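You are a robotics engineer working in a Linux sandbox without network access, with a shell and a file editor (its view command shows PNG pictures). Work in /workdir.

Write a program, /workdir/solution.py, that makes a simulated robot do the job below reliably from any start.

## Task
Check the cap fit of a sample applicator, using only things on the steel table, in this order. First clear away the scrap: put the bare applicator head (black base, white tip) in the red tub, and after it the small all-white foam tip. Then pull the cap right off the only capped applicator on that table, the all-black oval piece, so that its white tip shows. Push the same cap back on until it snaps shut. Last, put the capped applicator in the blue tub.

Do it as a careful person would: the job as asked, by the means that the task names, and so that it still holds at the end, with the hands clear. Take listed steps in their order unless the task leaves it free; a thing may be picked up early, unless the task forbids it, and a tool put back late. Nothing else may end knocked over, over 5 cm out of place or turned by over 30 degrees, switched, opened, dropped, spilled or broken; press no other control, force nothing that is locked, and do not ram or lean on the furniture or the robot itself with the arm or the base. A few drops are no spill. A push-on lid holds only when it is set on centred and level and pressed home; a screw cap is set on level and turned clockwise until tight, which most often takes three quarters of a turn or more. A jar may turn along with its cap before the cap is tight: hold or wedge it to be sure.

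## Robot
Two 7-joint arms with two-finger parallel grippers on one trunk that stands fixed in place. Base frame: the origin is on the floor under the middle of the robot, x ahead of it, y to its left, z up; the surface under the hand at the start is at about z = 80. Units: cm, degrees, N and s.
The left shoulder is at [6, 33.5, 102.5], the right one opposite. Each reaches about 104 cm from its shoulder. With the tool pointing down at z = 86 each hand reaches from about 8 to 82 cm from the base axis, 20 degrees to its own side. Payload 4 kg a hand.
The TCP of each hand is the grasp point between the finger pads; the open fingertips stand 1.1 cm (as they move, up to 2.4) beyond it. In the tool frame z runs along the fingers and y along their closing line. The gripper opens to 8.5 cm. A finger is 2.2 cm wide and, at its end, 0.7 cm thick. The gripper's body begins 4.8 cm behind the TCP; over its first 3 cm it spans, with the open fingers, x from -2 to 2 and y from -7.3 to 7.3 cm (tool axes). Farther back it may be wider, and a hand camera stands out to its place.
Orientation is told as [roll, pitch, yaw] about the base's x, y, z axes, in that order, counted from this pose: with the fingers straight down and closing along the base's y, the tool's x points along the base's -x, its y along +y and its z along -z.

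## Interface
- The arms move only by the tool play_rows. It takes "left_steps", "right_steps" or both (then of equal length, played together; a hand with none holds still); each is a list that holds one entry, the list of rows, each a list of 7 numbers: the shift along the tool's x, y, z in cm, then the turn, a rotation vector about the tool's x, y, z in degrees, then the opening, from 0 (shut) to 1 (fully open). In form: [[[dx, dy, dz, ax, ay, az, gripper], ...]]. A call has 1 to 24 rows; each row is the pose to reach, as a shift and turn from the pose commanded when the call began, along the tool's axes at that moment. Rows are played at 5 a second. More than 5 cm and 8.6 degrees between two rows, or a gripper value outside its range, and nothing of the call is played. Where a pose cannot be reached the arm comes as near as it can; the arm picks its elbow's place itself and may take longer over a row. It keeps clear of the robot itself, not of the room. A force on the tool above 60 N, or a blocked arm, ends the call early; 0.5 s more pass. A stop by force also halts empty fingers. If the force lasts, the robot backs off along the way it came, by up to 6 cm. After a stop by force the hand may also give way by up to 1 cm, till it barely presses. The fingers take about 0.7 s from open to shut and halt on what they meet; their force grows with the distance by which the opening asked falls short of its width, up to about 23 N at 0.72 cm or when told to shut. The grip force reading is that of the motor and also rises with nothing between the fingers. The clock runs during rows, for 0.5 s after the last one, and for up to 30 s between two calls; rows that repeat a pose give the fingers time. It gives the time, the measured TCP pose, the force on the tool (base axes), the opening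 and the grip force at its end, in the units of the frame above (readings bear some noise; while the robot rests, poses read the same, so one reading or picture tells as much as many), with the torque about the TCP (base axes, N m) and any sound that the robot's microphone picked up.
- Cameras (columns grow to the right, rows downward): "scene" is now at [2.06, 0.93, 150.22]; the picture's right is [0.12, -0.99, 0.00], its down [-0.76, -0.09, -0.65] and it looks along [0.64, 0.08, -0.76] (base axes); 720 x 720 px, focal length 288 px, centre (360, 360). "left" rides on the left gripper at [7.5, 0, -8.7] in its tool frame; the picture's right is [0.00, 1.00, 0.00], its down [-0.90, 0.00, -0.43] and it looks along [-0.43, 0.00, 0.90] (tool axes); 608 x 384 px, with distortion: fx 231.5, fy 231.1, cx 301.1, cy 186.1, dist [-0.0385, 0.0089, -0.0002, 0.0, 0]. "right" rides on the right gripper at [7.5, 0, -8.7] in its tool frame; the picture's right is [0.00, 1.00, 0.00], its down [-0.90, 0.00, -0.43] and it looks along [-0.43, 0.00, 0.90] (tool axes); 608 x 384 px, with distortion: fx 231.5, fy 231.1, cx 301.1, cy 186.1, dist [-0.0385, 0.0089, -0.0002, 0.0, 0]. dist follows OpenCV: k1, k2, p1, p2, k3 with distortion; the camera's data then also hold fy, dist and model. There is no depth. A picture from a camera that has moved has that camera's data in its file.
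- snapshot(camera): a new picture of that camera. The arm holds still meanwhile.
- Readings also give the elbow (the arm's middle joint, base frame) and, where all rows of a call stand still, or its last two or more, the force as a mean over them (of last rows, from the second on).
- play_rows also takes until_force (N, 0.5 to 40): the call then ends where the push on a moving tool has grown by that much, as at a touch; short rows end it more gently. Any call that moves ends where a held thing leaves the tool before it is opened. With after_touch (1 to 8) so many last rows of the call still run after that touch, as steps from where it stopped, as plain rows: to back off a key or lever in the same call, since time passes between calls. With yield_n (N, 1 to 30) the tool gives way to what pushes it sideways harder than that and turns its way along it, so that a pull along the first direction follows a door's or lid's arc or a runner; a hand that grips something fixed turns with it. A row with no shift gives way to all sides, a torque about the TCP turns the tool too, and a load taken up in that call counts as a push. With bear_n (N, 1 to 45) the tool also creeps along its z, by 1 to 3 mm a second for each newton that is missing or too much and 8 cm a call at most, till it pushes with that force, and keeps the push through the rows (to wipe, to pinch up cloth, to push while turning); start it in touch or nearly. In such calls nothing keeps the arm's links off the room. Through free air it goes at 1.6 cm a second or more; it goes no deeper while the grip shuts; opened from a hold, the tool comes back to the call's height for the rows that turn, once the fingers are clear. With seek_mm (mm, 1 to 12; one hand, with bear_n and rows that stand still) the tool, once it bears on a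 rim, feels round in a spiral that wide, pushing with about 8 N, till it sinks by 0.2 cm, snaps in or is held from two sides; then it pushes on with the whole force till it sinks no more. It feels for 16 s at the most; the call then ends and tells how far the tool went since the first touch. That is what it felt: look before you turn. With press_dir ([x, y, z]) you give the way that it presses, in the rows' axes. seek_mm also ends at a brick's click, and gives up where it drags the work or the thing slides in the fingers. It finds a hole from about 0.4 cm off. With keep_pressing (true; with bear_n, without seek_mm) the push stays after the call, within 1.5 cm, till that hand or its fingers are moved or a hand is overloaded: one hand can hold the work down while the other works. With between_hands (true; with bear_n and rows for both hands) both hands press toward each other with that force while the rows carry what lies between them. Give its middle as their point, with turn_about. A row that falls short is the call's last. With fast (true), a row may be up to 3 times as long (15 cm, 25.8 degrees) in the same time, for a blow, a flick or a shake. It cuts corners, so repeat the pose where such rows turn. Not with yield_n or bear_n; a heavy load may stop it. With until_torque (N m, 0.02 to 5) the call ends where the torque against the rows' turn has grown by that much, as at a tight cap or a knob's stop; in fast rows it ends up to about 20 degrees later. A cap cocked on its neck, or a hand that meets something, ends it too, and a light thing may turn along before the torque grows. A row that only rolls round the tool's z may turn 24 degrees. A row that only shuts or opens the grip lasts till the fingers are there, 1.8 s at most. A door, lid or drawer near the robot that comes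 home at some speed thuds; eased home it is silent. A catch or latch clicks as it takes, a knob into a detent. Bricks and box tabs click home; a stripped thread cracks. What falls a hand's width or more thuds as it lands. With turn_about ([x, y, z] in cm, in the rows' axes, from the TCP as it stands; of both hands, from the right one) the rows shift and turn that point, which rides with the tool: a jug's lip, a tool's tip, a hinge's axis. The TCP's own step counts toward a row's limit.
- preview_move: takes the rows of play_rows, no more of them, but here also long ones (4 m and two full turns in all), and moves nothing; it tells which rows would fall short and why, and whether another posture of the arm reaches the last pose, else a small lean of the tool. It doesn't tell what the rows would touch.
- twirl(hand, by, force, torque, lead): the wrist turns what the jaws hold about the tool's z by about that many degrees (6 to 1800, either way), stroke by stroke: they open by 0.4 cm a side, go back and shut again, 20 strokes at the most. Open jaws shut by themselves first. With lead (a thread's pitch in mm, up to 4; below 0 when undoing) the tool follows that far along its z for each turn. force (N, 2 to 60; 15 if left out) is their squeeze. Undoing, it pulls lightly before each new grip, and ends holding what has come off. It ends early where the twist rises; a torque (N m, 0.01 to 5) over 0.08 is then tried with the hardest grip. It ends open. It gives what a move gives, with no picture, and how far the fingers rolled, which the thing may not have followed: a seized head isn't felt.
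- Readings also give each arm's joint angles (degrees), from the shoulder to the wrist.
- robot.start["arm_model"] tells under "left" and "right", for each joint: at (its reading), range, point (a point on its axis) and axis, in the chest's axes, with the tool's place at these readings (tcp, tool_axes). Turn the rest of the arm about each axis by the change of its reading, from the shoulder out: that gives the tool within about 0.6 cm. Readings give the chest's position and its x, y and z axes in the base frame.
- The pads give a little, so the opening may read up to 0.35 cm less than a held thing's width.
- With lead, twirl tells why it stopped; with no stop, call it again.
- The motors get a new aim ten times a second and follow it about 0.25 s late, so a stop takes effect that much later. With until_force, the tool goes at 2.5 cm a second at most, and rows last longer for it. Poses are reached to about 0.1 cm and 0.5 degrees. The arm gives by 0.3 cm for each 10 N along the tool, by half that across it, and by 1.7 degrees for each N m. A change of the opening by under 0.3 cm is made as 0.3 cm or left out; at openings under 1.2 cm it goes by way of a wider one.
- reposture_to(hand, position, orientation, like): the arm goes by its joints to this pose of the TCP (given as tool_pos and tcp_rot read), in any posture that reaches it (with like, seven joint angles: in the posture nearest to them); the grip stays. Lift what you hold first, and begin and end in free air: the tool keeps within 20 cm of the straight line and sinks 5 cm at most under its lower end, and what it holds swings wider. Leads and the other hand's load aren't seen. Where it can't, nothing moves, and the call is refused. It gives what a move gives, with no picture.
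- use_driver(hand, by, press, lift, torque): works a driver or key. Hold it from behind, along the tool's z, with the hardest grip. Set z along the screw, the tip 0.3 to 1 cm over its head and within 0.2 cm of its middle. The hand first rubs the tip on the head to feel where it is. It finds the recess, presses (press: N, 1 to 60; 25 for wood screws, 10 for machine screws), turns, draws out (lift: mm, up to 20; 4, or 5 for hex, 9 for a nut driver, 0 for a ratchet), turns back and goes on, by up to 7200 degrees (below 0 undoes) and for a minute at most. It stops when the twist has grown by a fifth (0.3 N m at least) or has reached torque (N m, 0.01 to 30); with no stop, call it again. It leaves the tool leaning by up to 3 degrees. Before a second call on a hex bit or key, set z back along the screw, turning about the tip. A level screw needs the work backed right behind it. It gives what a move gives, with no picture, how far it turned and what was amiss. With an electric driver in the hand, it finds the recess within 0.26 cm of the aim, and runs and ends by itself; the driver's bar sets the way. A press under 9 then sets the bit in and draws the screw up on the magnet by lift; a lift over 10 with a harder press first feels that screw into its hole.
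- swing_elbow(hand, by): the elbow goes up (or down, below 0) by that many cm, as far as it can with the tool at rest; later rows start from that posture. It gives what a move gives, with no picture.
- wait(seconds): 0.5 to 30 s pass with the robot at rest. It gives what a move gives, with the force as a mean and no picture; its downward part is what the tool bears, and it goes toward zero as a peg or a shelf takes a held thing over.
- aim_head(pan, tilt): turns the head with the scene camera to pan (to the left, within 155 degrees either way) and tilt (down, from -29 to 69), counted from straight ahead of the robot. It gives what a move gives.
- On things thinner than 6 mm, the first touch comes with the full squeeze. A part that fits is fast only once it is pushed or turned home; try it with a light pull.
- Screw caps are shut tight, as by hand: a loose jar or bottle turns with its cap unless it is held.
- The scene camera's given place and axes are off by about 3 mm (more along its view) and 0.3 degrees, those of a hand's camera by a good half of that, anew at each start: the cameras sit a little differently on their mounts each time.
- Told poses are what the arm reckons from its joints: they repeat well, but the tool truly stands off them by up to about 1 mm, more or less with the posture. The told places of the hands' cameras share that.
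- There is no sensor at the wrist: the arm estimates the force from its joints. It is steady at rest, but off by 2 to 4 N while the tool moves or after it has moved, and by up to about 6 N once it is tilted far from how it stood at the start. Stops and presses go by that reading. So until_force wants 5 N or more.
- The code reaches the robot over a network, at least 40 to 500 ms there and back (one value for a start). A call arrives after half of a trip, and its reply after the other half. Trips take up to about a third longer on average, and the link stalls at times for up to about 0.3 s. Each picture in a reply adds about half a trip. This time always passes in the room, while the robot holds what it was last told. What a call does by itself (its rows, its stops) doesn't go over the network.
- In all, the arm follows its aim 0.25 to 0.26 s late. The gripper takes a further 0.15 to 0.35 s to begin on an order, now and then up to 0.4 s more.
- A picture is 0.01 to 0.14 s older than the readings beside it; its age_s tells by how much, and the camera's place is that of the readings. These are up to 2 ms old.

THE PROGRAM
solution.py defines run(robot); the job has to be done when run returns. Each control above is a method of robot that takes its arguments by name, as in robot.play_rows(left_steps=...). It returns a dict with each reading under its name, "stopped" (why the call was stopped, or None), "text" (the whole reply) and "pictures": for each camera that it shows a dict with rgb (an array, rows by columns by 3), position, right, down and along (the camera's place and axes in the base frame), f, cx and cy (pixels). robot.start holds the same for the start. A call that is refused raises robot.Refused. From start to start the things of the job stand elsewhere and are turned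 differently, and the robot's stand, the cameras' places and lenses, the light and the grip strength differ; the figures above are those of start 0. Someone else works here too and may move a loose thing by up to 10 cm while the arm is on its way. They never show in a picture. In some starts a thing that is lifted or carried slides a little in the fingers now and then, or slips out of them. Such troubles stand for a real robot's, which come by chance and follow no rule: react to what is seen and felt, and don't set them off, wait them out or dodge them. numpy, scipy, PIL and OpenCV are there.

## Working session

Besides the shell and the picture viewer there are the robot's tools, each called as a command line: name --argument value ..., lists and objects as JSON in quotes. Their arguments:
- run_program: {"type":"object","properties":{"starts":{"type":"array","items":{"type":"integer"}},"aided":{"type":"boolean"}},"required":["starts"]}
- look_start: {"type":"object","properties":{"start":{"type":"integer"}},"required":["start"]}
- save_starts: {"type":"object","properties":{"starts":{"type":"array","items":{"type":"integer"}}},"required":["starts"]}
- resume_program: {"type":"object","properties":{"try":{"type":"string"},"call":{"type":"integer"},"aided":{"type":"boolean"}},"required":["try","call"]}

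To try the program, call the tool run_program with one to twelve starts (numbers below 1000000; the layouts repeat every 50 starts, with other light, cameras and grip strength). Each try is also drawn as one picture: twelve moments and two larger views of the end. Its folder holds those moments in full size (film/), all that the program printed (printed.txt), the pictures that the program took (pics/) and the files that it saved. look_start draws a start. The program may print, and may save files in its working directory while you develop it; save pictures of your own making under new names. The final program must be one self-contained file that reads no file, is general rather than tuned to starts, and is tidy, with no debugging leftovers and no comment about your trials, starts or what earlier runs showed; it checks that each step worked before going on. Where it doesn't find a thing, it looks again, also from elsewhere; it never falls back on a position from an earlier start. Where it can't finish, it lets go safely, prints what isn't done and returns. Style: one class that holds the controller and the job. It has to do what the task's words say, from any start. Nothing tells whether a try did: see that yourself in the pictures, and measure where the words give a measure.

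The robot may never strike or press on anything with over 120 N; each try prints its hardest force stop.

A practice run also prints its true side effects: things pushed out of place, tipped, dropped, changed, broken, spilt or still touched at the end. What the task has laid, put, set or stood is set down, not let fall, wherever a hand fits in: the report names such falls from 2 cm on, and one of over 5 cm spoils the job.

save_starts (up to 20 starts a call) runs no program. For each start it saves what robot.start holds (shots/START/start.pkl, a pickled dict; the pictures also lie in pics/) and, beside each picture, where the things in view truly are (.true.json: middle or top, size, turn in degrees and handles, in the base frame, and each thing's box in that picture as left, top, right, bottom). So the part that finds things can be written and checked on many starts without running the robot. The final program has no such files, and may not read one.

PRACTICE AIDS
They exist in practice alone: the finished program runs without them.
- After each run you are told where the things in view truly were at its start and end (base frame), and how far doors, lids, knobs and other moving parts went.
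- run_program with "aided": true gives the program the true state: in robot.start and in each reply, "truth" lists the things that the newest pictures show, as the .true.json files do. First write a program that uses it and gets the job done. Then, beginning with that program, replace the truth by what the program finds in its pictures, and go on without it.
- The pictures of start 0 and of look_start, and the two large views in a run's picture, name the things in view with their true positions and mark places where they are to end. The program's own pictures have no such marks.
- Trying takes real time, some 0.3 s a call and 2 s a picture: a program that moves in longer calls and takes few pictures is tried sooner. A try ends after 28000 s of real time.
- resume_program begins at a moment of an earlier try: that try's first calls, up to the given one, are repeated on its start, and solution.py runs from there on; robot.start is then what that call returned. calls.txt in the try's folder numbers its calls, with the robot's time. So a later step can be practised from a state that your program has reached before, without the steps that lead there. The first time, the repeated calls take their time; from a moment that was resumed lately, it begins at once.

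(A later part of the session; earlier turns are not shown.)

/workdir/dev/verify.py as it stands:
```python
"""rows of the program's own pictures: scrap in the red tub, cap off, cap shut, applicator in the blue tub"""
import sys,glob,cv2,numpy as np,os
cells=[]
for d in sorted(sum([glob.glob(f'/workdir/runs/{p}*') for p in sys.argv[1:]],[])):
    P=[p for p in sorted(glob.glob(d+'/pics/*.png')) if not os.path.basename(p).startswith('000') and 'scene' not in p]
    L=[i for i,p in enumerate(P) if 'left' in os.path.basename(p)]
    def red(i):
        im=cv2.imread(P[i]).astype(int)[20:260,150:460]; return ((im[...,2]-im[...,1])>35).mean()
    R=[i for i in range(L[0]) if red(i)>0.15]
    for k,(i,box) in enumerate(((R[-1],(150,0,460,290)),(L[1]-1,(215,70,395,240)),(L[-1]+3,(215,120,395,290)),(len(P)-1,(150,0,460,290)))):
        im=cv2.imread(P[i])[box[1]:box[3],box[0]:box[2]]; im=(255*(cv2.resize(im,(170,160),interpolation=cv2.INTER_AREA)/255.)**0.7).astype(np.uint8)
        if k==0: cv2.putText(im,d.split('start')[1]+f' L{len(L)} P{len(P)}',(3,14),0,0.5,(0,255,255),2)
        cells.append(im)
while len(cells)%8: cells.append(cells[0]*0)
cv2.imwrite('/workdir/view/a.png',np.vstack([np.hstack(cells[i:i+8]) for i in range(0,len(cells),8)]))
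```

View /workdir/view/a.png

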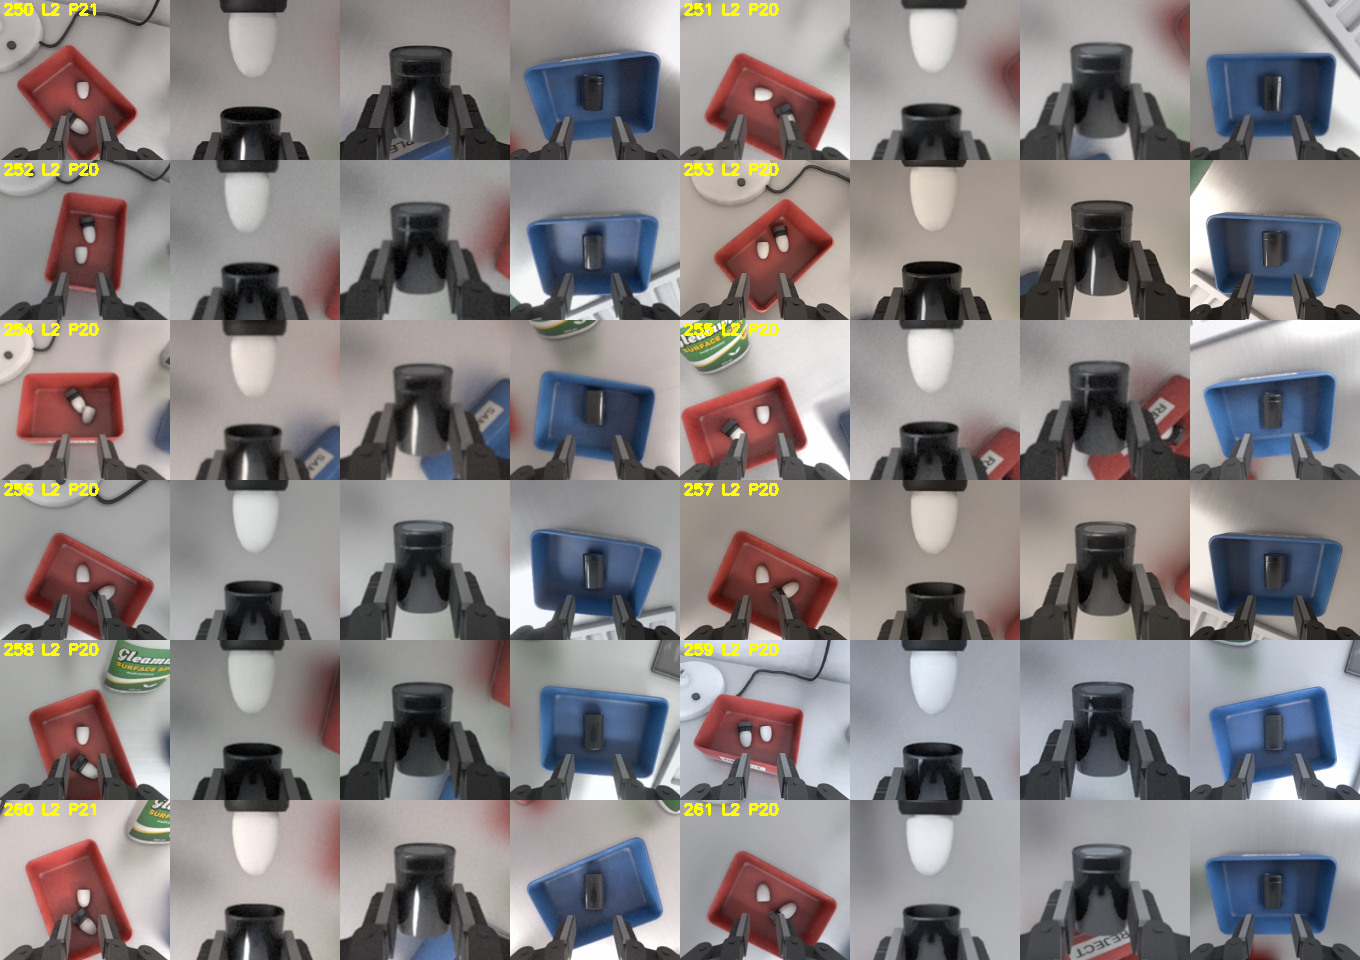

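run_program --starts '[262,263,264,265,266,267,268,269,270,271,272,273]'

```text
start 262: the program ran to its end; ended at 178 s after 84 calls; force stops 0; side effects: none; picture: runs/026_start262/film.png
truly, at the start (base frame, cm): applicator head middle [57.0, 14.8, 80.7], turned 0.0 degrees; reject tub middle [81.8, 19.8, 82.5], turned -9.0 degrees; spare white tip middle [63.0, 8.0, 80.6], turned 0.0 degrees; capped applicator middle [57.0, -5.2, 80.9], turned 0.0 degrees; sample tub middle [60.4, -19.7, 82.5], turned 20.0 degrees; black cap middle [57.0, -5.9, 80.9], turned 0.0 degrees
truly, at the end (base frame, cm): applicator head middle [81.3, 20.4, 81.1], turned -49.0 degrees; reject tub middle [81.8, 19.8, 82.5], turned -9.0 degrees; spare white tip middle [87.3, 21.2, 81.0], turned -62.0 degrees; capped applicator middle [60.3, -19.4, 81.3], turned 15.0 degrees; sample tub middle [60.4, -19.7, 82.5], turned 19.0 degrees; empty tray middle [65.6, -53.0, 80.7], turned -90.0 degrees; black cap middle [60.5, -20.1, 81.3], turned 15.0 degrees
truly, parts that move: spray bottle trigger turns from 0 (shut) to 20 (open) degrees: -0 at the start, -0 to -0 on the way, -0 at the end; inspection lamp switch slides from 0 (shut) to 2 (open) mm: -0 at the start, -0 to -0 on the way, -0 at the end

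start 263: the program ran to its end; ended at 167 s after 86 calls; force stops 0; side effects: none; picture: runs/026_start263/film.png
truly, at the start (base frame, cm): applicator head middle [67.0, 9.8, 80.7], turned 0.0 degrees; reject tub middle [92.4, 8.1, 82.5], turned 11.0 degrees; spare white tip middle [73.0, 3.0, 80.6], turned 0.0 degrees; capped applicator middle [67.0, -10.2, 80.9], turned 0.0 degrees; sample tub middle [85.5, -12.5, 82.5], turned 32.0 degrees; black cap middle [67.0, -10.9, 80.9], turned 0.0 degrees
truly, at the end (base frame, cm): applicator head middle [92.3, 9.1, 81.1], turned -58.0 degrees; reject tub middle [92.4, 8.1, 82.5], turned 11.0 degrees; capped applicator middle [85.2, -14.1, 81.3], turned -91.0 degrees; sample tub middle [85.5, -12.5, 82.5], turned 32.0 degrees
truly, parts that move: inspection lamp switch slides from 0 (shut) to 2 (open) mm: -0 at the start, -0 to -0 on the way, -0 at the end; spray bottle trigger turns from 0 (shut) to 20 (open) degrees: -0 at the start, -0 to -0 on the way, -0 at the end

start 264: the program ran to its end; ended at 158 s after 83 calls; force stops 0; side effects: none; picture: runs/026_start264/film.png
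truly, at the start (base frame, cm): applicator head middle [54.3, -33.3, 80.7], turned -45.0 degrees; reject tub middle [60.0, -54.1, 82.5], turned 113.0 degrees; spare white tip middle [53.7, -42.4, 80.6], turned -45.0 degrees; capped applicator middle [40.2, -47.5, 80.9], turned -45.0 degrees; sample tub middle [38.9, -66.6, 82.5], turned 143.0 degrees; black cap middle [39.7, -48.0, 80.9], turned -45.0 degrees; spray bottle middle [64.8, -69.0, 93.5], turned -135.0 degrees
truly, at the end (base frame, cm): applicator head middle [58.3, -51.9, 81.1], turned -104.0 degrees; reject tub middle [60.0, -54.1, 82.5], turned 113.0 degrees; spare white tip middle [61.9, -55.0, 81.0], turned 80.0 degrees; capped applicator middle [38.7, -66.8, 81.3], turned 150.0 degrees; sample tub middle [38.9, -66.6, 82.5], turned 143.0 degrees; black cap middle [39.0, -66.2, 81.3], turned 150.0 degrees; empty tray middle [12.5, -87.4, 80.7], turned -135.0 degrees; spray bottle trigger middle [67.4, -66.4, 102.5], turned to -0.0 degrees (shut 0.0, open 20.0); ink pad middle [48.1, -90.5, 80.8], turned -45.0 degrees; spray bottle middle [64.8, -69.0, 93.5], turned -135.0 degrees
truly, parts that move: spray bottle trigger turns from 0 (shut) to 20 (open) degrees: -0 at the start, -0 to -0 on the way, -0 at the end; inspection lamp switch slides from 0 (shut) to 2 (open) mm: -0 at the start, -0 to -0 on the way, -0 at the end

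start 265: the program ran to its end; ended at 158 s after 81 calls; force stops 0; side effects: none; picture: runs/026_start265/film.png
truly, at the start (base frame, cm): applicator head middle [57.9, -36.9, 80.7], turned -45.0 degrees; reject tub middle [73.3, -52.3, 82.5], turned -62.0 degrees; spare white tip middle [57.3, -46.0, 80.6], turned -45.0 degrees; capped applicator middle [43.7, -51.0, 80.9], turned -45.0 degrees; sample tub middle [48.0, -68.8, 82.5], turned -52.0 degrees; black cap middle [43.2, -51.5, 80.9], turned -45.0 degrees; spray bottle trigger middle [70.9, -69.9, 102.5], turned to -0.0 degrees (shut 0.0, open 20.0); spray bottle middle [68.3, -72.5, 93.5], turned -135.0 degrees
truly, at the end (base frame, cm): applicator head middle [74.6, -54.7, 81.1], turned 91.0 degrees; reject tub middle [73.3, -52.3, 82.5], turned -62.0 degrees; spare white tip middle [74.1, -49.8, 81.0], turned -47.0 degrees; capped applicator middle [48.5, -68.6, 81.3], turned -45.0 degrees; sample tub middle [48.0, -68.8, 82.5], turned -52.0 degrees; black cap middle [48.0, -69.1, 81.3], turned -45.0 degrees; empty tray middle [16.0, -90.9, 80.7], turned -135.0 degrees
truly, parts that move: spray bottle trigger turns from 0 (shut) to 20 (open) degrees: -0 at the start, -0 to -0 on the way, -0 at the end; inspection lamp switch slides from 0 (shut) to 2 (open) mm: -0 at the start, -0 to -0 on the way, -0 at the end

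start 266: the program ran to its end; ended at 198 s after 92 calls; force stops 0; side effects: none; picture: runs/026_start266/film.png
truly, at the start (base frame, cm): applicator head middle [57.0, 4.8, 80.7], turned 0.0 degrees; reject tub middle [51.9, -5.9, 82.5], turned 176.0 degrees; spare white tip middle [63.0, -2.0, 80.6], turned 0.0 degrees; capped applicator middle [57.0, -15.2, 80.9], turned 0.0 degrees; sample tub middle [75.3, -24.6, 82.5], turned -158.0 degrees; black cap middle [57.0, -15.9, 80.9], turned 0.0 degrees
truly, at the end (base frame, cm): applicator head middle [48.9, -4.9, 81.1], turned -150.0 degrees; reject tub middle [51.9, -5.9, 82.5], turned 176.0 degrees; spare white tip middle [54.1, -4.3, 81.0], turned 62.0 degrees; capped applicator middle [75.4, -25.2, 81.3], turned -150.0 degrees; sample tub middle [75.3, -24.6, 82.5], turned -158.0 degrees; empty tray middle [65.6, -63.0, 80.7], turned -90.0 degrees
truly, parts that move: spray bottle trigger turns from 0 (shut) to 20 (open) degrees: -0 at the start, -0 to -0 on the way, -0 at the end; inspection lamp switch slides from 0 (shut) to 2 (open) mm: -0 at the start, -0 to -0 on the way, -0 at the end

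start 267: the program ran to its end; ended at 178 s after 96 calls; force stops 0; side effects: none; picture: runs/026_start267/film.png
truly, at the start (base frame, cm): applicator head middle [62.0, 9.8, 80.7], turned 0.0 degrees; reject tub middle [78.2, 8.6, 82.5], turned 86.0 degrees; spare white tip middle [68.0, 3.0, 80.6], turned 0.0 degrees; capped applicator middle [62.0, -10.2, 80.9], turned 0.0 degrees; sample tub middle [72.8, -10.1, 82.5], turned -92.0 degrees; black cap middle [62.0, -10.9, 80.9], turned 0.0 degrees
truly, at the end (base frame, cm): applicator head middle [78.5, 10.7, 81.1], turned -76.0 degrees; reject tub middle [78.2, 8.6, 82.5], turned 86.0 degrees; spare white tip middle [79.6, 6.2, 81.0], turned -16.0 degrees; capped applicator middle [73.0, -10.1, 81.3], turned -90.0 degrees; sample tub middle [72.8, -10.1, 82.5], turned -92.0 degrees; empty tray middle [70.6, -58.0, 80.7], turned -90.0 degrees
truly, parts that move: inspection lamp switch slides from 0 (shut) to 2 (open) mm: -0 at the start, -0 to -0 on the way, -0 at the end; spray bottle trigger turns from 0 (shut) to 20 (open) degrees: -0 at the start, -0 to -0 on the way, -0 at the end

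start 268: the program ran to its end; ended at 147 s after 86 calls; force stops 0; side effects: none; picture: runs/026_start268/film.png
truly, at the start (base frame, cm): applicator head middle [62.0, 9.8, 80.7], turned 0.0 degrees; reject tub middle [86.7, 12.2, 82.5], turned 178.0 degrees; spare white tip middle [68.0, 3.0, 80.6], turned 0.0 degrees; capped applicator middle [62.0, -10.2, 80.9], turned 0.0 degrees; sample tub middle [79.4, -18.6, 82.5], turned 135.0 degrees; black cap middle [62.0, -10.9, 80.9], turned 0.0 degrees
truly, at the end (base frame, cm): applicator head middle [85.6, 13.9, 81.1], turned -47.0 degrees; reject tub middle [86.7, 12.2, 82.5], turned 178.0 degrees; capped applicator middle [79.1, -17.9, 81.3], turned -48.0 degrees; sample tub middle [79.4, -18.6, 82.5], turned 135.0 degrees; empty tray middle [70.6, -58.0, 80.7], turned -90.0 degrees
truly, parts that move: inspection lamp switch slides from 0 (shut) to 2 (open) mm: -0 at the start, -0 to -0 on the way, -0 at the end; spray bottle trigger turns from 0 (shut) to 20 (open) degrees: -0 at the start, -0 to -0 on the way, -0 at the end

start 269: the program ran to its end; ended at 154 s after 83 calls; force stops 0; side effects: none; picture: runs/026_start269/film.png
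truly, at the start (base frame, cm): applicator head middle [62.0, 4.8, 80.7], turned 0.0 degrees; reject tub middle [78.9, 8.6, 82.5], turned 176.0 degrees; spare white tip middle [68.0, -2.0, 80.6], turned 0.0 degrees; capped applicator middle [62.0, -15.2, 80.9], turned 0.0 degrees; sample tub middle [84.3, -13.3, 82.5], turned 97.0 degrees; black cap middle [62.0, -15.9, 80.9], turned 0.0 degrees
truly, at the end (base frame, cm): applicator head middle [81.1, 9.4, 81.1], turned -31.0 degrees; reject tub middle [78.9, 8.6, 82.5], turned 176.0 degrees; spare white tip middle [77.2, 9.5, 81.0], turned -78.0 degrees; capped applicator middle [84.8, -13.3, 81.3], turned -90.0 degrees; sample tub middle [84.3, -13.3, 82.5], turned 97.0 degrees; empty tray middle [70.6, -63.0, 80.7], turned -90.0 degrees
truly, parts that move: spray bottle trigger turns from 0 (shut) to 20 (open) degrees: -0 at the start, -0 to -0 on the way, -0 at the end; inspection lamp switch slides from 0 (shut) to 2 (open) mm: -0 at the start, -0 to -0 on the way, -0 at the end

start 270: the program ran to its end; ended at 192 s after 89 calls; force stops 0; side effects: none; picture: runs/026_start270/film.png
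truly, at the start (base frame, cm): applicator head middle [57.0, 4.8, 80.7], turned 0.0 degrees; reject tub middle [67.7, 9.3, 82.5], turned 3.0 degrees; spare white tip middle [63.0, -2.0, 80.6], turned 0.0 degrees; capped applicator middle [57.0, -15.2, 80.9], turned 0.0 degrees; sample tub middle [70.8, -29.8, 82.5], turned -30.0 degrees; black cap middle [57.0, -15.9, 80.9], turned 0.0 degrees
truly, at the end (base frame, cm): applicator head middle [68.7, 10.2, 81.1], turned -105.0 degrees; reject tub middle [67.7, 9.3, 82.5], turned 3.0 degrees; spare white tip middle [63.7, 9.2, 81.0], turned -94.0 degrees; capped applicator middle [71.0, -29.4, 81.3], turned -30.0 degrees; sample tub middle [70.8, -29.8, 82.5], turned -30.0 degrees; empty tray middle [65.6, -63.0, 80.7], turned -90.0 degrees; black cap middle [70.6, -30.1, 81.3], turned -30.0 degrees
truly, parts that move: spray bottle trigger turns from 0 (shut) to 20 (open) degrees: -0 at the start, -0 to -0 on the way, -0 at the end; inspection lamp switch slides from 0 (shut) to 2 (open) mm: -0 at the start, -0 to -0 on the way, -0 at the end

start 271: the program ran to its end; ended at 216 s after 100 calls; force stops 0; side effects: none; picture: runs/026_start271/film.png
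truly, at the start (base frame, cm): applicator head middle [57.0, 4.8, 80.7], turned 0.0 degrees; reject tub middle [77.7, 1.0, 82.5], turned 164.0 degrees; spare white tip middle [63.0, -2.0, 80.6], turned 0.0 degrees; capped applicator middle [57.0, -15.2, 80.9], turned 0.0 degrees; sample tub middle [69.3, -20.9, 82.5], turned 143.0 degrees; black cap middle [57.0, -15.9, 80.9], turned 0.0 degrees
truly, at the end (base frame, cm): applicator head middle [82.7, 2.0, 81.1], turned 131.0 degrees; reject tub middle [77.7, 1.0, 82.5], turned 164.0 degrees; spare white tip middle [77.2, 3.4, 81.0], turned -33.0 degrees; capped applicator middle [69.5, -20.5, 81.3], turned -30.0 degrees; sample tub middle [69.3, -20.9, 82.5], turned 143.0 degrees; empty tray middle [65.6, -63.0, 80.7], turned -90.0 degrees
truly, parts that move: spray bottle trigger turns from 0 (shut) to 20 (open) degrees: -0 at the start, -0 to -0 on the way, -0 at the end; inspection lamp switch slides from 0 (shut) to 2 (open) mm: -0 at the start, -0 to -0 on the way, -0 at the end

start 272: the program ran to its end; ended at 163 s after 85 calls; force stops 0; side effects: none; picture: runs/026_start272/film.png
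truly, at the start (base frame, cm): applicator head middle [62.0, 9.8, 80.7], turned 0.0 degrees; reject tub middle [80.4, 11.4, 82.5], turned 164.0 degrees; spare white tip middle [68.0, 3.0, 80.6], turned 0.0 degrees; capped applicator middle [62.0, -10.2, 80.9], turned 0.0 degrees; sample tub middle [62.2, -24.5, 82.5], turned -45.0 degrees; black cap middle [62.0, -10.9, 80.9], turned 0.0 degrees
truly, at the end (base frame, cm): applicator head middle [82.8, 11.8, 81.1], turned -43.0 degrees; reject tub middle [80.4, 11.4, 82.5], turned 164.0 degrees; spare white tip middle [80.1, 12.7, 81.0], turned -97.0 degrees; capped applicator middle [62.4, -24.2, 81.3], turned -45.0 degrees; sample tub middle [62.2, -24.5, 82.5], turned -45.0 degrees; black cap middle [61.9, -24.7, 81.3], turned -45.0 degrees; empty tray middle [70.6, -58.0, 80.7], turned -90.0 degrees
truly, parts that move: spray bottle trigger turns from 0 (shut) to 20 (open) degrees: -0 at the start, -0 to -0 on the way, -0 at the end; inspection lamp switch slides from 0 (shut) to 2 (open) mm: -0 at the start, -0 to -0 on the way, -0 at the end

start 273: the program ran to its end; ended at 151 s after 84 calls; force stops 0; side effects: none; picture: runs/026_start273/film.png
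truly, at the start (base frame, cm): applicator head middle [67.0, 4.8, 80.7], turned 0.0 degrees; reject tub middle [90.5, 5.2, 82.5], turned 53.0 degrees; spare white tip middle [73.0, -2.0, 80.6], turned 0.0 degrees; capped applicator middle [67.0, -15.2, 80.9], turned 0.0 degrees; sample tub middle [80.0, -20.8, 82.5], turned 144.0 degrees; black cap middle [67.0, -15.9, 80.9], turned 0.0 degrees
truly, at the end (base frame, cm): applicator head middle [89.1, 3.6, 81.1], turned -73.0 degrees; reject tub middle [90.5, 5.2, 82.5], turned 53.0 degrees; capped applicator middle [80.2, -20.6, 81.3], turned -45.0 degrees; sample tub middle [80.0, -20.8, 82.5], turned 144.0 degrees
truly, parts that move: spray bottle trigger turns from 0 (shut) to 20 (open) degrees: -0 at the start, -0 to -0 on the way, -0 at the end; inspection lamp switch slides from 0 (shut) to 2 (open) mm: -0 at the start, -0 to -0 on the way, -0 at the end
```

```bash
cd /workdir && cat runs/026*/printed.txt; OMP_NUM_THREADS=1 python3 dev/verify.py 026; head -60 runs/026_start271/calls.txt | cut -c1-200
```

```text
1 3.5 s play_rows
2 7.1 s play_rows
3 8.4 s aim_head
4 8.8 s snapshot
5 18.5 s play_rows
6 20.8 s play_rows
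7 21.1 s snapshot
8 23.2 s play_rows
9 27.2 s play_rows
10 29.3 s play_rows
11 31.1 s play_rows
12 37.1 s play_rows
13 39.3 s play_rows
14 39.6 s snapshot
15 42.5 s play_rows
16 43.8 s play_rows
17 46.9 s play_rows
18 47.2 s snapshot
19 48.8 s play_rows
20 51.4 s play_rows
21 51.7 s snapshot
22 58.0 s play_rows
23 58.3 s snapshot
24 60.8 s play_rows
25 65.6 s play_rows
26 67.2 s play_rows
27 68.9 s play_rows
28 72.4 s play_rows
29 72.7 s snapshot
30 75.4 s play_rows
31 76.7 s play_rows
32 79.7 s play_rows
33 80.0 s snapshot
34 81.6 s play_rows
35 83.4 s play_rows
36 83.7 s snapshot
37 89.5 s play_rows
38 89.8 s snapshot
39 91.8 s play_rows
40 96.2 s play_rows
41 98.1 s play_rows
42 100.1 s play_rows
43 102.2 s play_rows
44 103.4 s play_rows
45 106.4 s play_rows
46 107.9 s play_rows
47 109.8 s play_rows
48 110.2 s snapshot
49 116.3 s play_rows
50 118.5 s play_rows
51 118.8 s snapshot
52 120.9 s play_rows
53 122.3 s play_rows
54 122.7 s snapshot
55 124.9 s play_rows
56 126.9 s play_rows
57 128.6 s play_rows
58 134.5 s play_rows
59 140.3 s play_rows
60 145.2 s play_rows
```

View /workdir/view/a.png

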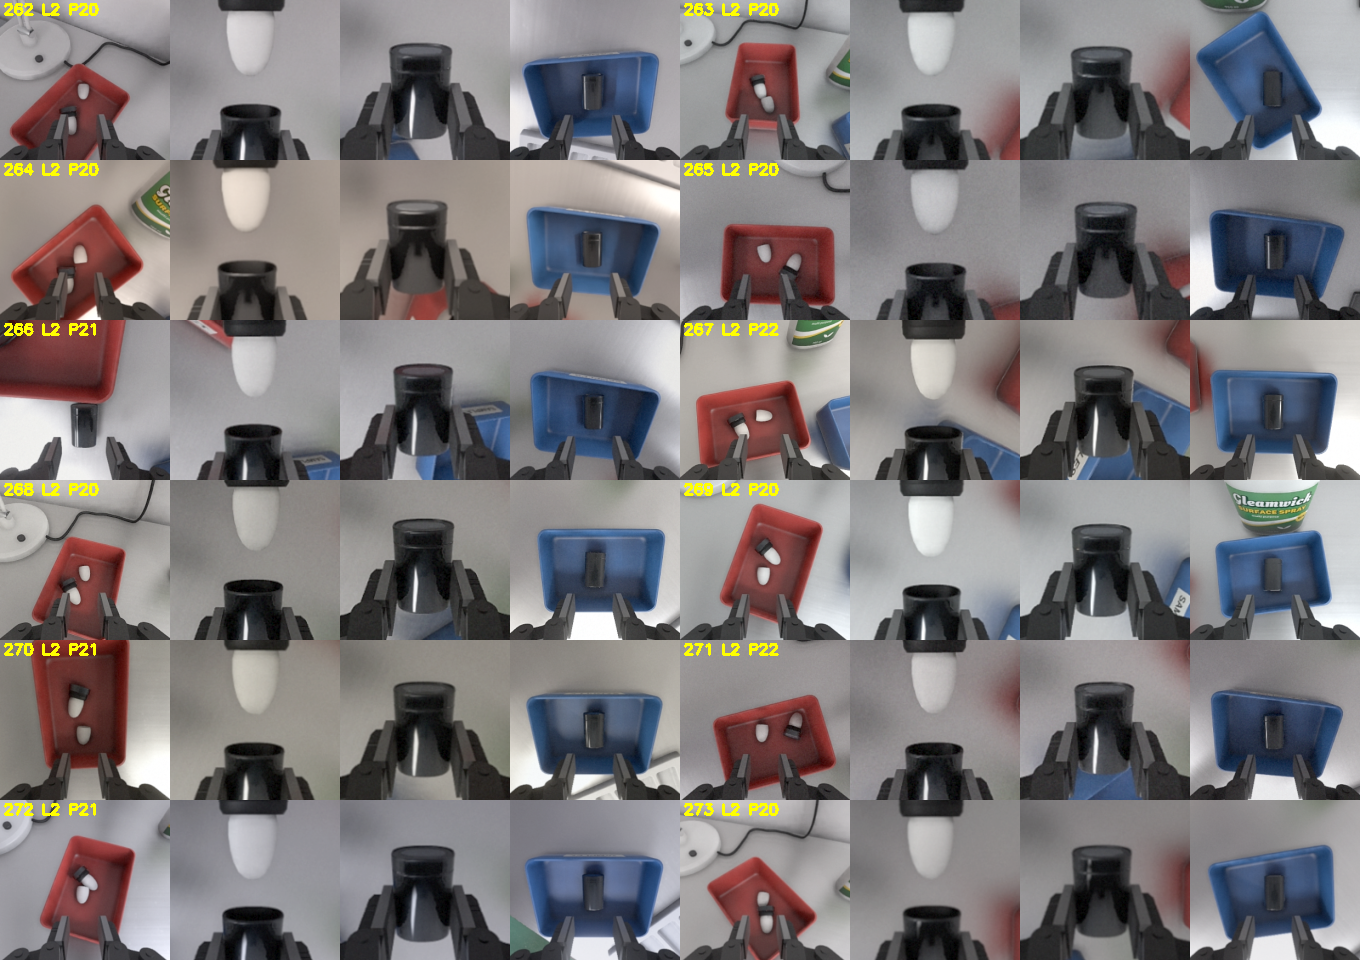

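run_program --starts '[274,275,276,277,278,279,280,281,282,283,284,285]'

```text
start 274: the program ran to its end; ended at 166 s after 88 calls; force stops 0; side effects: none; picture: runs/027_start274/film.png
truly, at the start (base frame, cm): applicator head middle [62.0, 4.8, 80.7], turned 0.0 degrees; reject tub middle [82.0, 2.7, 82.5], turned -172.0 degrees; spare white tip middle [68.0, -2.0, 80.6], turned 0.0 degrees; capped applicator middle [62.0, -15.2, 80.9], turned 0.0 degrees; sample tub middle [80.7, -13.3, 82.5], turned -20.0 degrees; black cap middle [62.0, -15.9, 80.9], turned 0.0 degrees; inspection lamp middle [86.7, 27.0, 102.8], turned -90.0 degrees
truly, at the end (base frame, cm): applicator head middle [80.5, 2.6, 81.1], turned -54.0 degrees; reject tub middle [82.0, 2.7, 82.5], turned -172.0 degrees; spare white tip middle [85.0, 4.1, 81.0], turned -52.0 degrees; capped applicator middle [80.9, -12.4, 81.3], turned -31.0 degrees; sample tub middle [80.7, -13.3, 82.5], turned -20.0 degrees; empty tray middle [70.6, -63.0, 80.7], turned -90.0 degrees
truly, parts that move: spray bottle trigger turns from 0 (shut) to 20 (open) degrees: -0 at the start, -0 to -0 on the way, -0 at the end; inspection lamp switch slides from 0 (shut) to 2 (open) mm: -0 at the start, -0 to -0 on the way, -0 at the end

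start 275: the program ran to its end; ended at 165 s after 87 calls; force stops 0; side effects: none; picture: runs/027_start275/film.png
truly, at the start (base frame, cm): applicator head middle [57.0, 9.8, 80.7], turned 0.0 degrees; reject tub middle [72.5, 3.1, 82.5], turned -98.0 degrees; spare white tip middle [63.0, 3.0, 80.6], turned 0.0 degrees; capped applicator middle [57.0, -10.2, 80.9], turned 0.0 degrees; sample tub middle [58.2, -24.0, 82.5], turned -18.0 degrees; black cap middle [57.0, -10.9, 80.9], turned 0.0 degrees
truly, at the end (base frame, cm): applicator head middle [71.8, 0.2, 81.1], turned -58.0 degrees; reject tub middle [72.5, 3.1, 82.5], turned -98.0 degrees; spare white tip middle [74.8, 4.8, 81.0], turned 13.0 degrees; capped applicator middle [58.0, -24.3, 81.3], turned 165.0 degrees; sample tub middle [58.2, -24.0, 82.5], turned -18.0 degrees; black cap middle [58.2, -23.6, 81.3], turned 165.0 degrees; empty tray middle [65.6, -58.0, 80.7], turned -90.0 degrees
truly, parts that move: inspection lamp switch slides from 0 (shut) to 2 (open) mm: -0 at the start, -0 to -0 on the way, -0 at the end; spray bottle trigger turns from 0 (shut) to 20 (open) degrees: -0 at the start, -0 to -0 on the way, -0 at the end

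start 276: the program ran to its end; ended at 164 s after 87 calls; force stops 0; side effects: none; picture: runs/027_start276/film.png
truly, at the start (base frame, cm): applicator head middle [62.0, 4.8, 80.7], turned 0.0 degrees; reject tub middle [84.3, 10.3, 82.5], turned 174.0 degrees; spare white tip middle [68.0, -2.0, 80.6], turned 0.0 degrees; capped applicator middle [62.0, -15.2, 80.9], turned 0.0 degrees; sample tub middle [82.1, -7.2, 82.5], turned 6.0 degrees; black cap middle [62.0, -15.9, 80.9], turned 0.0 degrees
truly, at the end (base frame, cm): applicator head middle [86.4, 11.0, 81.1], turned -29.0 degrees; reject tub middle [84.3, 10.3, 82.5], turned 174.0 degrees; capped applicator middle [81.4, -7.1, 81.3], turned -90.0 degrees; sample tub middle [82.1, -7.2, 82.5], turned 6.0 degrees; empty tray middle [70.6, -63.0, 80.7], turned -90.0 degrees
truly, parts that move: inspection lamp switch slides from 0 (shut) to 2 (open) mm: -0 at the start, -0 to -0 on the way, -0 at the end

start 277: the program ran to its end; ended at 158 s after 85 calls; force stops 0; side effects: none; picture: runs/027_start277/film.png
truly, at the start (base frame, cm): applicator head middle [62.0, 9.8, 80.7], turned 0.0 degrees; reject tub middle [82.0, 9.6, 82.5], turned 125.0 degrees; spare white tip middle [68.0, 3.0, 80.6], turned 0.0 degrees; capped applicator middle [62.0, -10.2, 80.9], turned 0.0 degrees; sample tub middle [69.5, -22.4, 82.5], turned 0.0 degrees; black cap middle [62.0, -10.9, 80.9], turned 0.0 degrees
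truly, at the end (base frame, cm): applicator head middle [80.4, 11.7, 81.1], turned -30.0 degrees; reject tub middle [82.0, 9.6, 82.5], turned 125.0 degrees; spare white tip middle [84.3, 10.0, 81.0], turned -59.0 degrees; capped applicator middle [69.5, -22.0, 81.3], turned 0.0 degrees; sample tub middle [69.5, -22.4, 82.5], turned 0.0 degrees; empty tray middle [70.6, -58.0, 80.7], turned -90.0 degrees
truly, parts that move: spray bottle trigger turns from 0 (shut) to 20 (open) degrees: -0 at the start, -0 to -0 on the way, -0 at the end; inspection lamp switch slides from 0 (shut) to 2 (open) mm: -0 at the start, -0 to -0 on the way, -0 at the end

start 278: the program ran to its end; ended at 189 s after 97 calls; force stops 0; side effects: none; picture: runs/027_start278/film.png
truly, at the start (base frame, cm): applicator head middle [62.0, 4.8, 80.7], turned 0.0 degrees; reject tub middle [83.6, -5.7, 82.5], turned -93.0 degrees; spare white tip middle [68.0, -2.0, 80.6], turned 0.0 degrees; capped applicator middle [62.0, -15.2, 80.9], turned 0.0 degrees; sample tub middle [70.8, -21.3, 82.5], turned -89.0 degrees; black cap middle [62.0, -15.9, 80.9], turned 0.0 degrees
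truly, at the end (base frame, cm): applicator head middle [83.2, -3.8, 81.1], turned -74.0 degrees; reject tub middle [83.6, -5.7, 82.5], turned -93.0 degrees; spare white tip middle [85.5, -8.0, 81.0], turned -88.0 degrees; capped applicator middle [71.1, -21.0, 81.3], turned -90.0 degrees; sample tub middle [70.8, -21.3, 82.5], turned -89.0 degrees; empty tray middle [70.6, -63.0, 80.7], turned -90.0 degrees
truly, parts that move: spray bottle trigger turns from 0 (shut) to 20 (open) degrees: -0 at the start, -0 to -0 on the way, -0 at the end; inspection lamp switch slides from 0 (shut) to 2 (open) mm: -0 at the start, -0 to -0 on the way, -0 at the end

start 279: the program ran to its end; ended at 149 s after 83 calls; force stops 0; side effects: none; picture: runs/027_start279/film.png
truly, at the start (base frame, cm): applicator head middle [57.0, 14.8, 80.7], turned 0.0 degrees; reject tub middle [80.3, 14.3, 82.5], turned 167.0 degrees; spare white tip middle [63.0, 8.0, 80.6], turned 0.0 degrees; capped applicator middle [57.0, -5.2, 80.9], turned 0.0 degrees; sample tub middle [76.9, -11.9, 82.5], turned 96.0 degrees; black cap middle [57.0, -5.9, 80.9], turned 0.0 degrees
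truly, at the end (base frame, cm): applicator head middle [82.6, 15.9, 81.1], turned -45.0 degrees; reject tub middle [80.3, 14.3, 82.5], turned 167.0 degrees; spare white tip middle [79.8, 15.9, 81.0], turned -31.0 degrees; capped applicator middle [77.3, -11.8, 81.3], turned -90.0 degrees; sample tub middle [76.9, -11.9, 82.5], turned 96.0 degrees; empty tray middle [65.6, -53.0, 80.7], turned -90.0 degrees
truly, parts that move: spray bottle trigger turns from 0 (shut) to 20 (open) degrees: -0 at the start, -0 to -0 on the way, -0 at the end; inspection lamp switch slides from 0 (shut) to 2 (open) mm: -0 at the start, -0 to -0 on the way, -0 at the end

start 280: the program ran to its end; ended at 155 s after 86 calls; force stops 0; side effects: none; picture: runs/027_start280/film.png
truly, at the start (base frame, cm): applicator head middle [62.0, 9.8, 80.7], turned 0.0 degrees; reject tub middle [77.4, 9.8, 82.5], turned -97.0 degrees; spare white tip middle [68.0, 3.0, 80.6], turned 0.0 degrees; capped applicator middle [62.0, -10.2, 80.9], turned 0.0 degrees; sample tub middle [76.6, -10.9, 82.5], turned 28.0 degrees; black cap middle [62.0, -10.9, 80.9], turned 0.0 degrees
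truly, at the end (base frame, cm): applicator head middle [77.0, 6.8, 81.1], turned -31.0 degrees; reject tub middle [77.4, 9.8, 82.5], turned -97.0 degrees; spare white tip middle [79.6, 11.5, 81.0], turned 14.0 degrees; capped applicator middle [77.2, -11.7, 81.3], turned -134.0 degrees; sample tub middle [76.6, -10.9, 82.5], turned 28.0 degrees; empty tray middle [70.6, -58.0, 80.7], turned -90.0 degrees
truly, parts that move: inspection lamp switch slides from 0 (shut) to 2 (open) mm: -0 at the start, -0 to -0 on the way, -0 at the end; spray bottle trigger turns from 0 (shut) to 20 (open) degrees: -0 at the start, -0 to -0 on the way, -0 at the end

start 281: the program ran to its end; ended at 151 s after 83 calls; force stops 0; side effects: none; picture: runs/027_start281/film.png
truly, at the start (base frame, cm): applicator head middle [54.3, -33.4, 80.7], turned -45.0 degrees; reject tub middle [74.8, -49.8, 82.5], turned 64.0 degrees; spare white tip middle [53.7, -42.4, 80.6], turned -45.0 degrees; capped applicator middle [40.2, -47.5, 80.9], turned -45.0 degrees; sample tub middle [52.8, -59.3, 82.5], turned 10.0 degrees; black cap middle [39.7, -48.0, 80.9], turned -45.0 degrees; spray bottle middle [64.8, -69.0, 93.5], turned -135.0 degrees
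truly, at the end (base frame, cm): reject tub middle [74.8, -49.8, 82.5], turned 64.0 degrees; capped applicator middle [52.6, -59.0, 81.3], turned 16.0 degrees; sample tub middle [52.8, -59.3, 82.5], turned 9.0 degrees; empty tray middle [12.4, -87.4, 80.7], turned -135.0 degrees; black cap middle [52.8, -59.7, 81.3], turned 16.0 degrees; ink pad middle [48.1, -90.5, 80.8], turned -45.0 degrees; spray bottle middle [64.8, -69.0, 93.5], turned -135.0 degrees
truly, parts that move: inspection lamp switch slides from 0 (shut) to 2 (open) mm: -0 at the start, -0 to -0 on the way, -0 at the end

start 282: the program ran to its end; ended at 162 s after 86 calls; force stops 0; side effects: none; picture: runs/027_start282/film.png
truly, at the start (base frame, cm): applicator head middle [62.0, 9.8, 80.7], turned 0.0 degrees; reject tub middle [86.0, 13.0, 82.5], turned -49.0 degrees; spare white tip middle [68.0, 3.0, 80.6], turned 0.0 degrees; capped applicator middle [62.0, -10.2, 80.9], turned 0.0 degrees; sample tub middle [64.1, -25.2, 82.5], turned 166.0 degrees; black cap middle [62.0, -10.9, 80.9], turned 0.0 degrees
truly, at the end (base frame, cm): applicator head middle [84.0, 13.7, 81.1], turned -46.0 degrees; reject tub middle [86.0, 13.0, 82.5], turned -49.0 degrees; spare white tip middle [88.0, 13.3, 81.0], turned -65.0 degrees; capped applicator middle [64.1, -24.8, 81.3], turned -15.0 degrees; sample tub middle [64.1, -25.2, 82.5], turned 167.0 degrees; black cap middle [63.9, -25.5, 81.3], turned -15.0 degrees; empty tray middle [70.6, -58.0, 80.7], turned -90.0 degrees
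truly, parts that move: spray bottle trigger turns from 0 (shut) to 20 (open) degrees: -0 at the start, -0 to -0 on the way, -0 at the end; inspection lamp switch slides from 0 (shut) to 2 (open) mm: -0 at the start, -0 to -0 on the way, -0 at the end

start 283: the program ran to its end; ended at 159 s after 83 calls; force stops 0; side effects: none; picture: runs/027_start283/film.png
truly, at the start (base frame, cm): applicator head middle [54.3, -33.4, 80.7], turned -45.0 degrees; reject tub middle [63.6, -51.5, 82.5], turned 133.0 degrees; spare white tip middle [53.7, -42.4, 80.6], turned -45.0 degrees; capped applicator middle [40.2, -47.5, 80.9], turned -45.0 degrees; sample tub middle [44.9, -70.1, 82.5], turned 88.0 degrees; black cap middle [39.7, -48.0, 80.9], turned -45.0 degrees
truly, at the end (base frame, cm): reject tub middle [63.6, -51.5, 82.5], turned 133.0 degrees; spare white tip middle [65.9, -51.8, 81.0], turned 103.0 degrees; capped applicator middle [45.0, -70.3, 81.3], turned -91.0 degrees; sample tub middle [44.9, -70.1, 82.5], turned 88.0 degrees; black cap middle [44.3, -70.3, 81.3], turned -91.0 degrees; empty tray middle [12.4, -87.4, 80.7], turned -135.0 degrees; spray bottle trigger middle [67.4, -66.4, 102.5], turned to -0.0 degrees (shut 0.0, open 20.0); ink pad middle [48.1, -90.5, 80.8], turned -45.0 degrees; spray bottle middle [64.8, -69.0, 93.5], turned -135.0 degrees
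truly, parts that move: spray bottle trigger turns from 0 (shut) to 20 (open) degrees: -0 at the start, -0 to -0 on the way, -0 at the end; inspection lamp switch slides from 0 (shut) to 2 (open) mm: -0 at the start, -0 to -0 on the way, -0 at the end

start 284: the program ran to its end; ended at 165 s after 90 calls; force stops 0; side effects: none; picture: runs/027_start284/film.png
truly, at the start (base frame, cm): applicator head middle [54.3, -33.3, 80.7], turned -45.0 degrees; reject tub middle [70.5, -50.0, 82.5], turned 143.0 degrees; spare white tip middle [53.7, -42.4, 80.6], turned -45.0 degrees; capped applicator middle [40.2, -47.5, 80.9], turned -45.0 degrees; sample tub middle [47.6, -66.4, 82.5], turned -139.0 degrees; black cap middle [39.7, -48.0, 80.9], turned -45.0 degrees; spray bottle middle [64.8, -69.0, 93.5], turned -135.0 degrees
truly, at the end (base frame, cm): applicator head middle [68.0, -50.0, 81.1], turned -45.0 degrees; reject tub middle [70.5, -50.0, 82.5], turned 143.0 degrees; spare white tip middle [73.3, -50.1, 81.0], turned 104.0 degrees; capped applicator middle [47.2, -66.0, 81.3], turned 45.0 degrees; sample tub middle [47.6, -66.4, 82.5], turned -139.0 degrees; black cap middle [47.7, -66.5, 81.3], turned 45.0 degrees; empty tray middle [12.5, -87.4, 80.7], turned -135.0 degrees; spray bottle trigger middle [67.4, -66.4, 102.5], turned to -0.0 degrees (shut 0.0, open 20.0); ink pad middle [48.1, -90.5, 80.8], turned -45.0 degrees; spray bottle middle [64.8, -69.0, 93.5], turned -135.0 degrees
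truly, parts that move: spray bottle trigger turns from 0 (shut) to 20 (open) degrees: -0 at the start, -0 to -0 on the way, -0 at the end; inspection lamp switch slides from 0 (shut) to 2 (open) mm: -0 at the start, -0 to -0 on the way, -0 at the end

start 285: the program ran to its end; ended at 176 s after 86 calls; force stops 0; side effects: none; picture: runs/027_start285/film.png
truly, at the start (base frame, cm): applicator head middle [57.0, 9.8, 80.7], turned 0.0 degrees; reject tub middle [81.5, 6.6, 82.5], turned -8.0 degrees; spare white tip middle [63.0, 3.0, 80.6], turned 0.0 degrees; capped applicator middle [57.0, -10.2, 80.9], turned 0.0 degrees; sample tub middle [62.0, -23.9, 82.5], turned 150.0 degrees; black cap middle [57.0, -10.9, 80.9], turned 0.0 degrees
truly, at the end (base frame, cm): applicator head middle [83.5, 7.5, 81.1], turned -22.0 degrees; reject tub middle [81.5, 6.6, 82.5], turned -8.0 degrees; spare white tip middle [81.1, 8.4, 81.0], turned -68.0 degrees; capped applicator middle [61.9, -24.3, 81.3], turned 150.0 degrees; sample tub middle [62.0, -23.9, 82.5], turned 151.0 degrees; empty tray middle [65.6, -58.0, 80.7], turned -90.0 degrees; black cap middle [62.3, -23.7, 81.3], turned 150.0 degrees
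truly, parts that move: spray bottle trigger turns from 0 (shut) to 20 (open) degrees: -0 at the start, -0 to -0 on the way, -0 at the end; inspection lamp switch slides from 0 (shut) to 2 (open) mm: -0 at the start, -0 to -0 on the way, -0 at the end
```

```bash
cd /workdir && cat runs/027*/printed.txt; OMP_NUM_THREADS=1 python3 dev/verify.py 027
```

```text
(no output)
```

View /workdir/view/a.png

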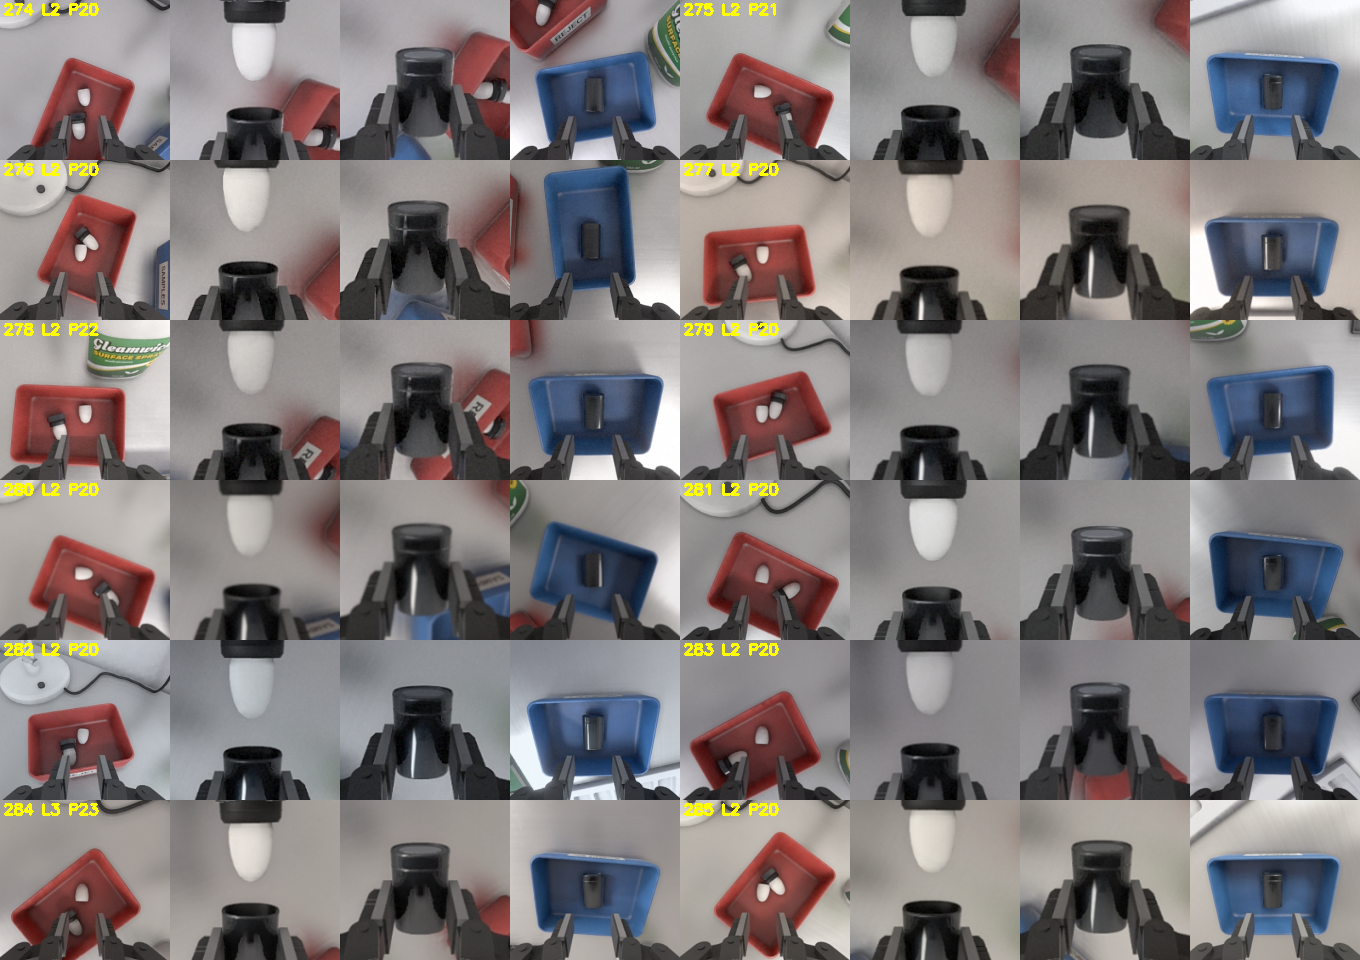

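```bash
cd /workdir && ls runs/027_start284/pics/*.png | xargs -n1 basename | tr '\n' ' '; sed -n 48,80p runs/027_start284/calls.txt | tr '\n' ';'; python3 - <<'E'
import cv2,glob,numpy as np
P=[p for p in sorted(glob.glob('/workdir/runs/027_start284/pics/*.png')) if '/000' not in p and 'scene' not in p]
L=[i for i,p in enumerate(P) if 'left' in p.split('/')[-1]]
cells=[]
for i in range(L[0]-1,L[-1]+4):
    im=cv2.imread(P[i])[40:300,190:420]; im=cv2.resize(im,None,fx=1.15,fy=1.15); im=(255*(im/255.)**0.7).astype(np.uint8)
    cv2.putText(im,P[i].split('/')[-1][:-4],(3,14),0,0.5,(0,255,255),2); cells.append(im)
while len(cells)%5: cells.append(cells[0]*0)
cv2.imwrite('/workdir/view/b.png',np.vstack([np.hstack(cells[i:i+5]) for i in range(0,len(cells),5)]))
E
```

```text
000_left.png 000_right.png 000_scene.png 005_scene.png 008_right.png 016_right.png 021_right.png 024_right.png 027_right.png 036_right.png 041_right.png 045_right.png 048_right.png 051_right.png 060_right.png 062_left.png 069_right.png 072_left.png 074_right.png 076_right.png 082_left.png 084_right.png 086_right.png 096_right.png 102_right.png 107_right.png 110_right.png 48 99.2 s snapshot;49 101.2 s play_rows;50 102.9 s play_rows;51 104.3 s play_rows;52 106.4 s play_rows;53 108.0 s play_rows;54 108.2 s snapshot;55 109.3 s play_rows;56 109.5 s snapshot;57 110.5 s play_rows;58 110.7 s snapshot;59 111.8 s play_rows;60 111.9 s snapshot;61 113.0 s play_rows;62 115.9 s play_rows;63 118.1 s play_rows;64 118.9 s play_rows;65 119.1 s snapshot;66 120.5 s play_rows;67 120.7 s snapshot;68 121.9 s play_rows;69 122.1 s snapshot;70 123.2 s play_rows;71 126.2 s play_rows;72 127.2 s play_rows;73 128.3 s play_rows;74 129.4 s play_rows;75 130.8 s play_rows;76 132.7 s play_rows;77 132.8 s snapshot;78 133.9 s play_rows;79 140.8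 s play_rows;80 141.7 s play_rows;
```

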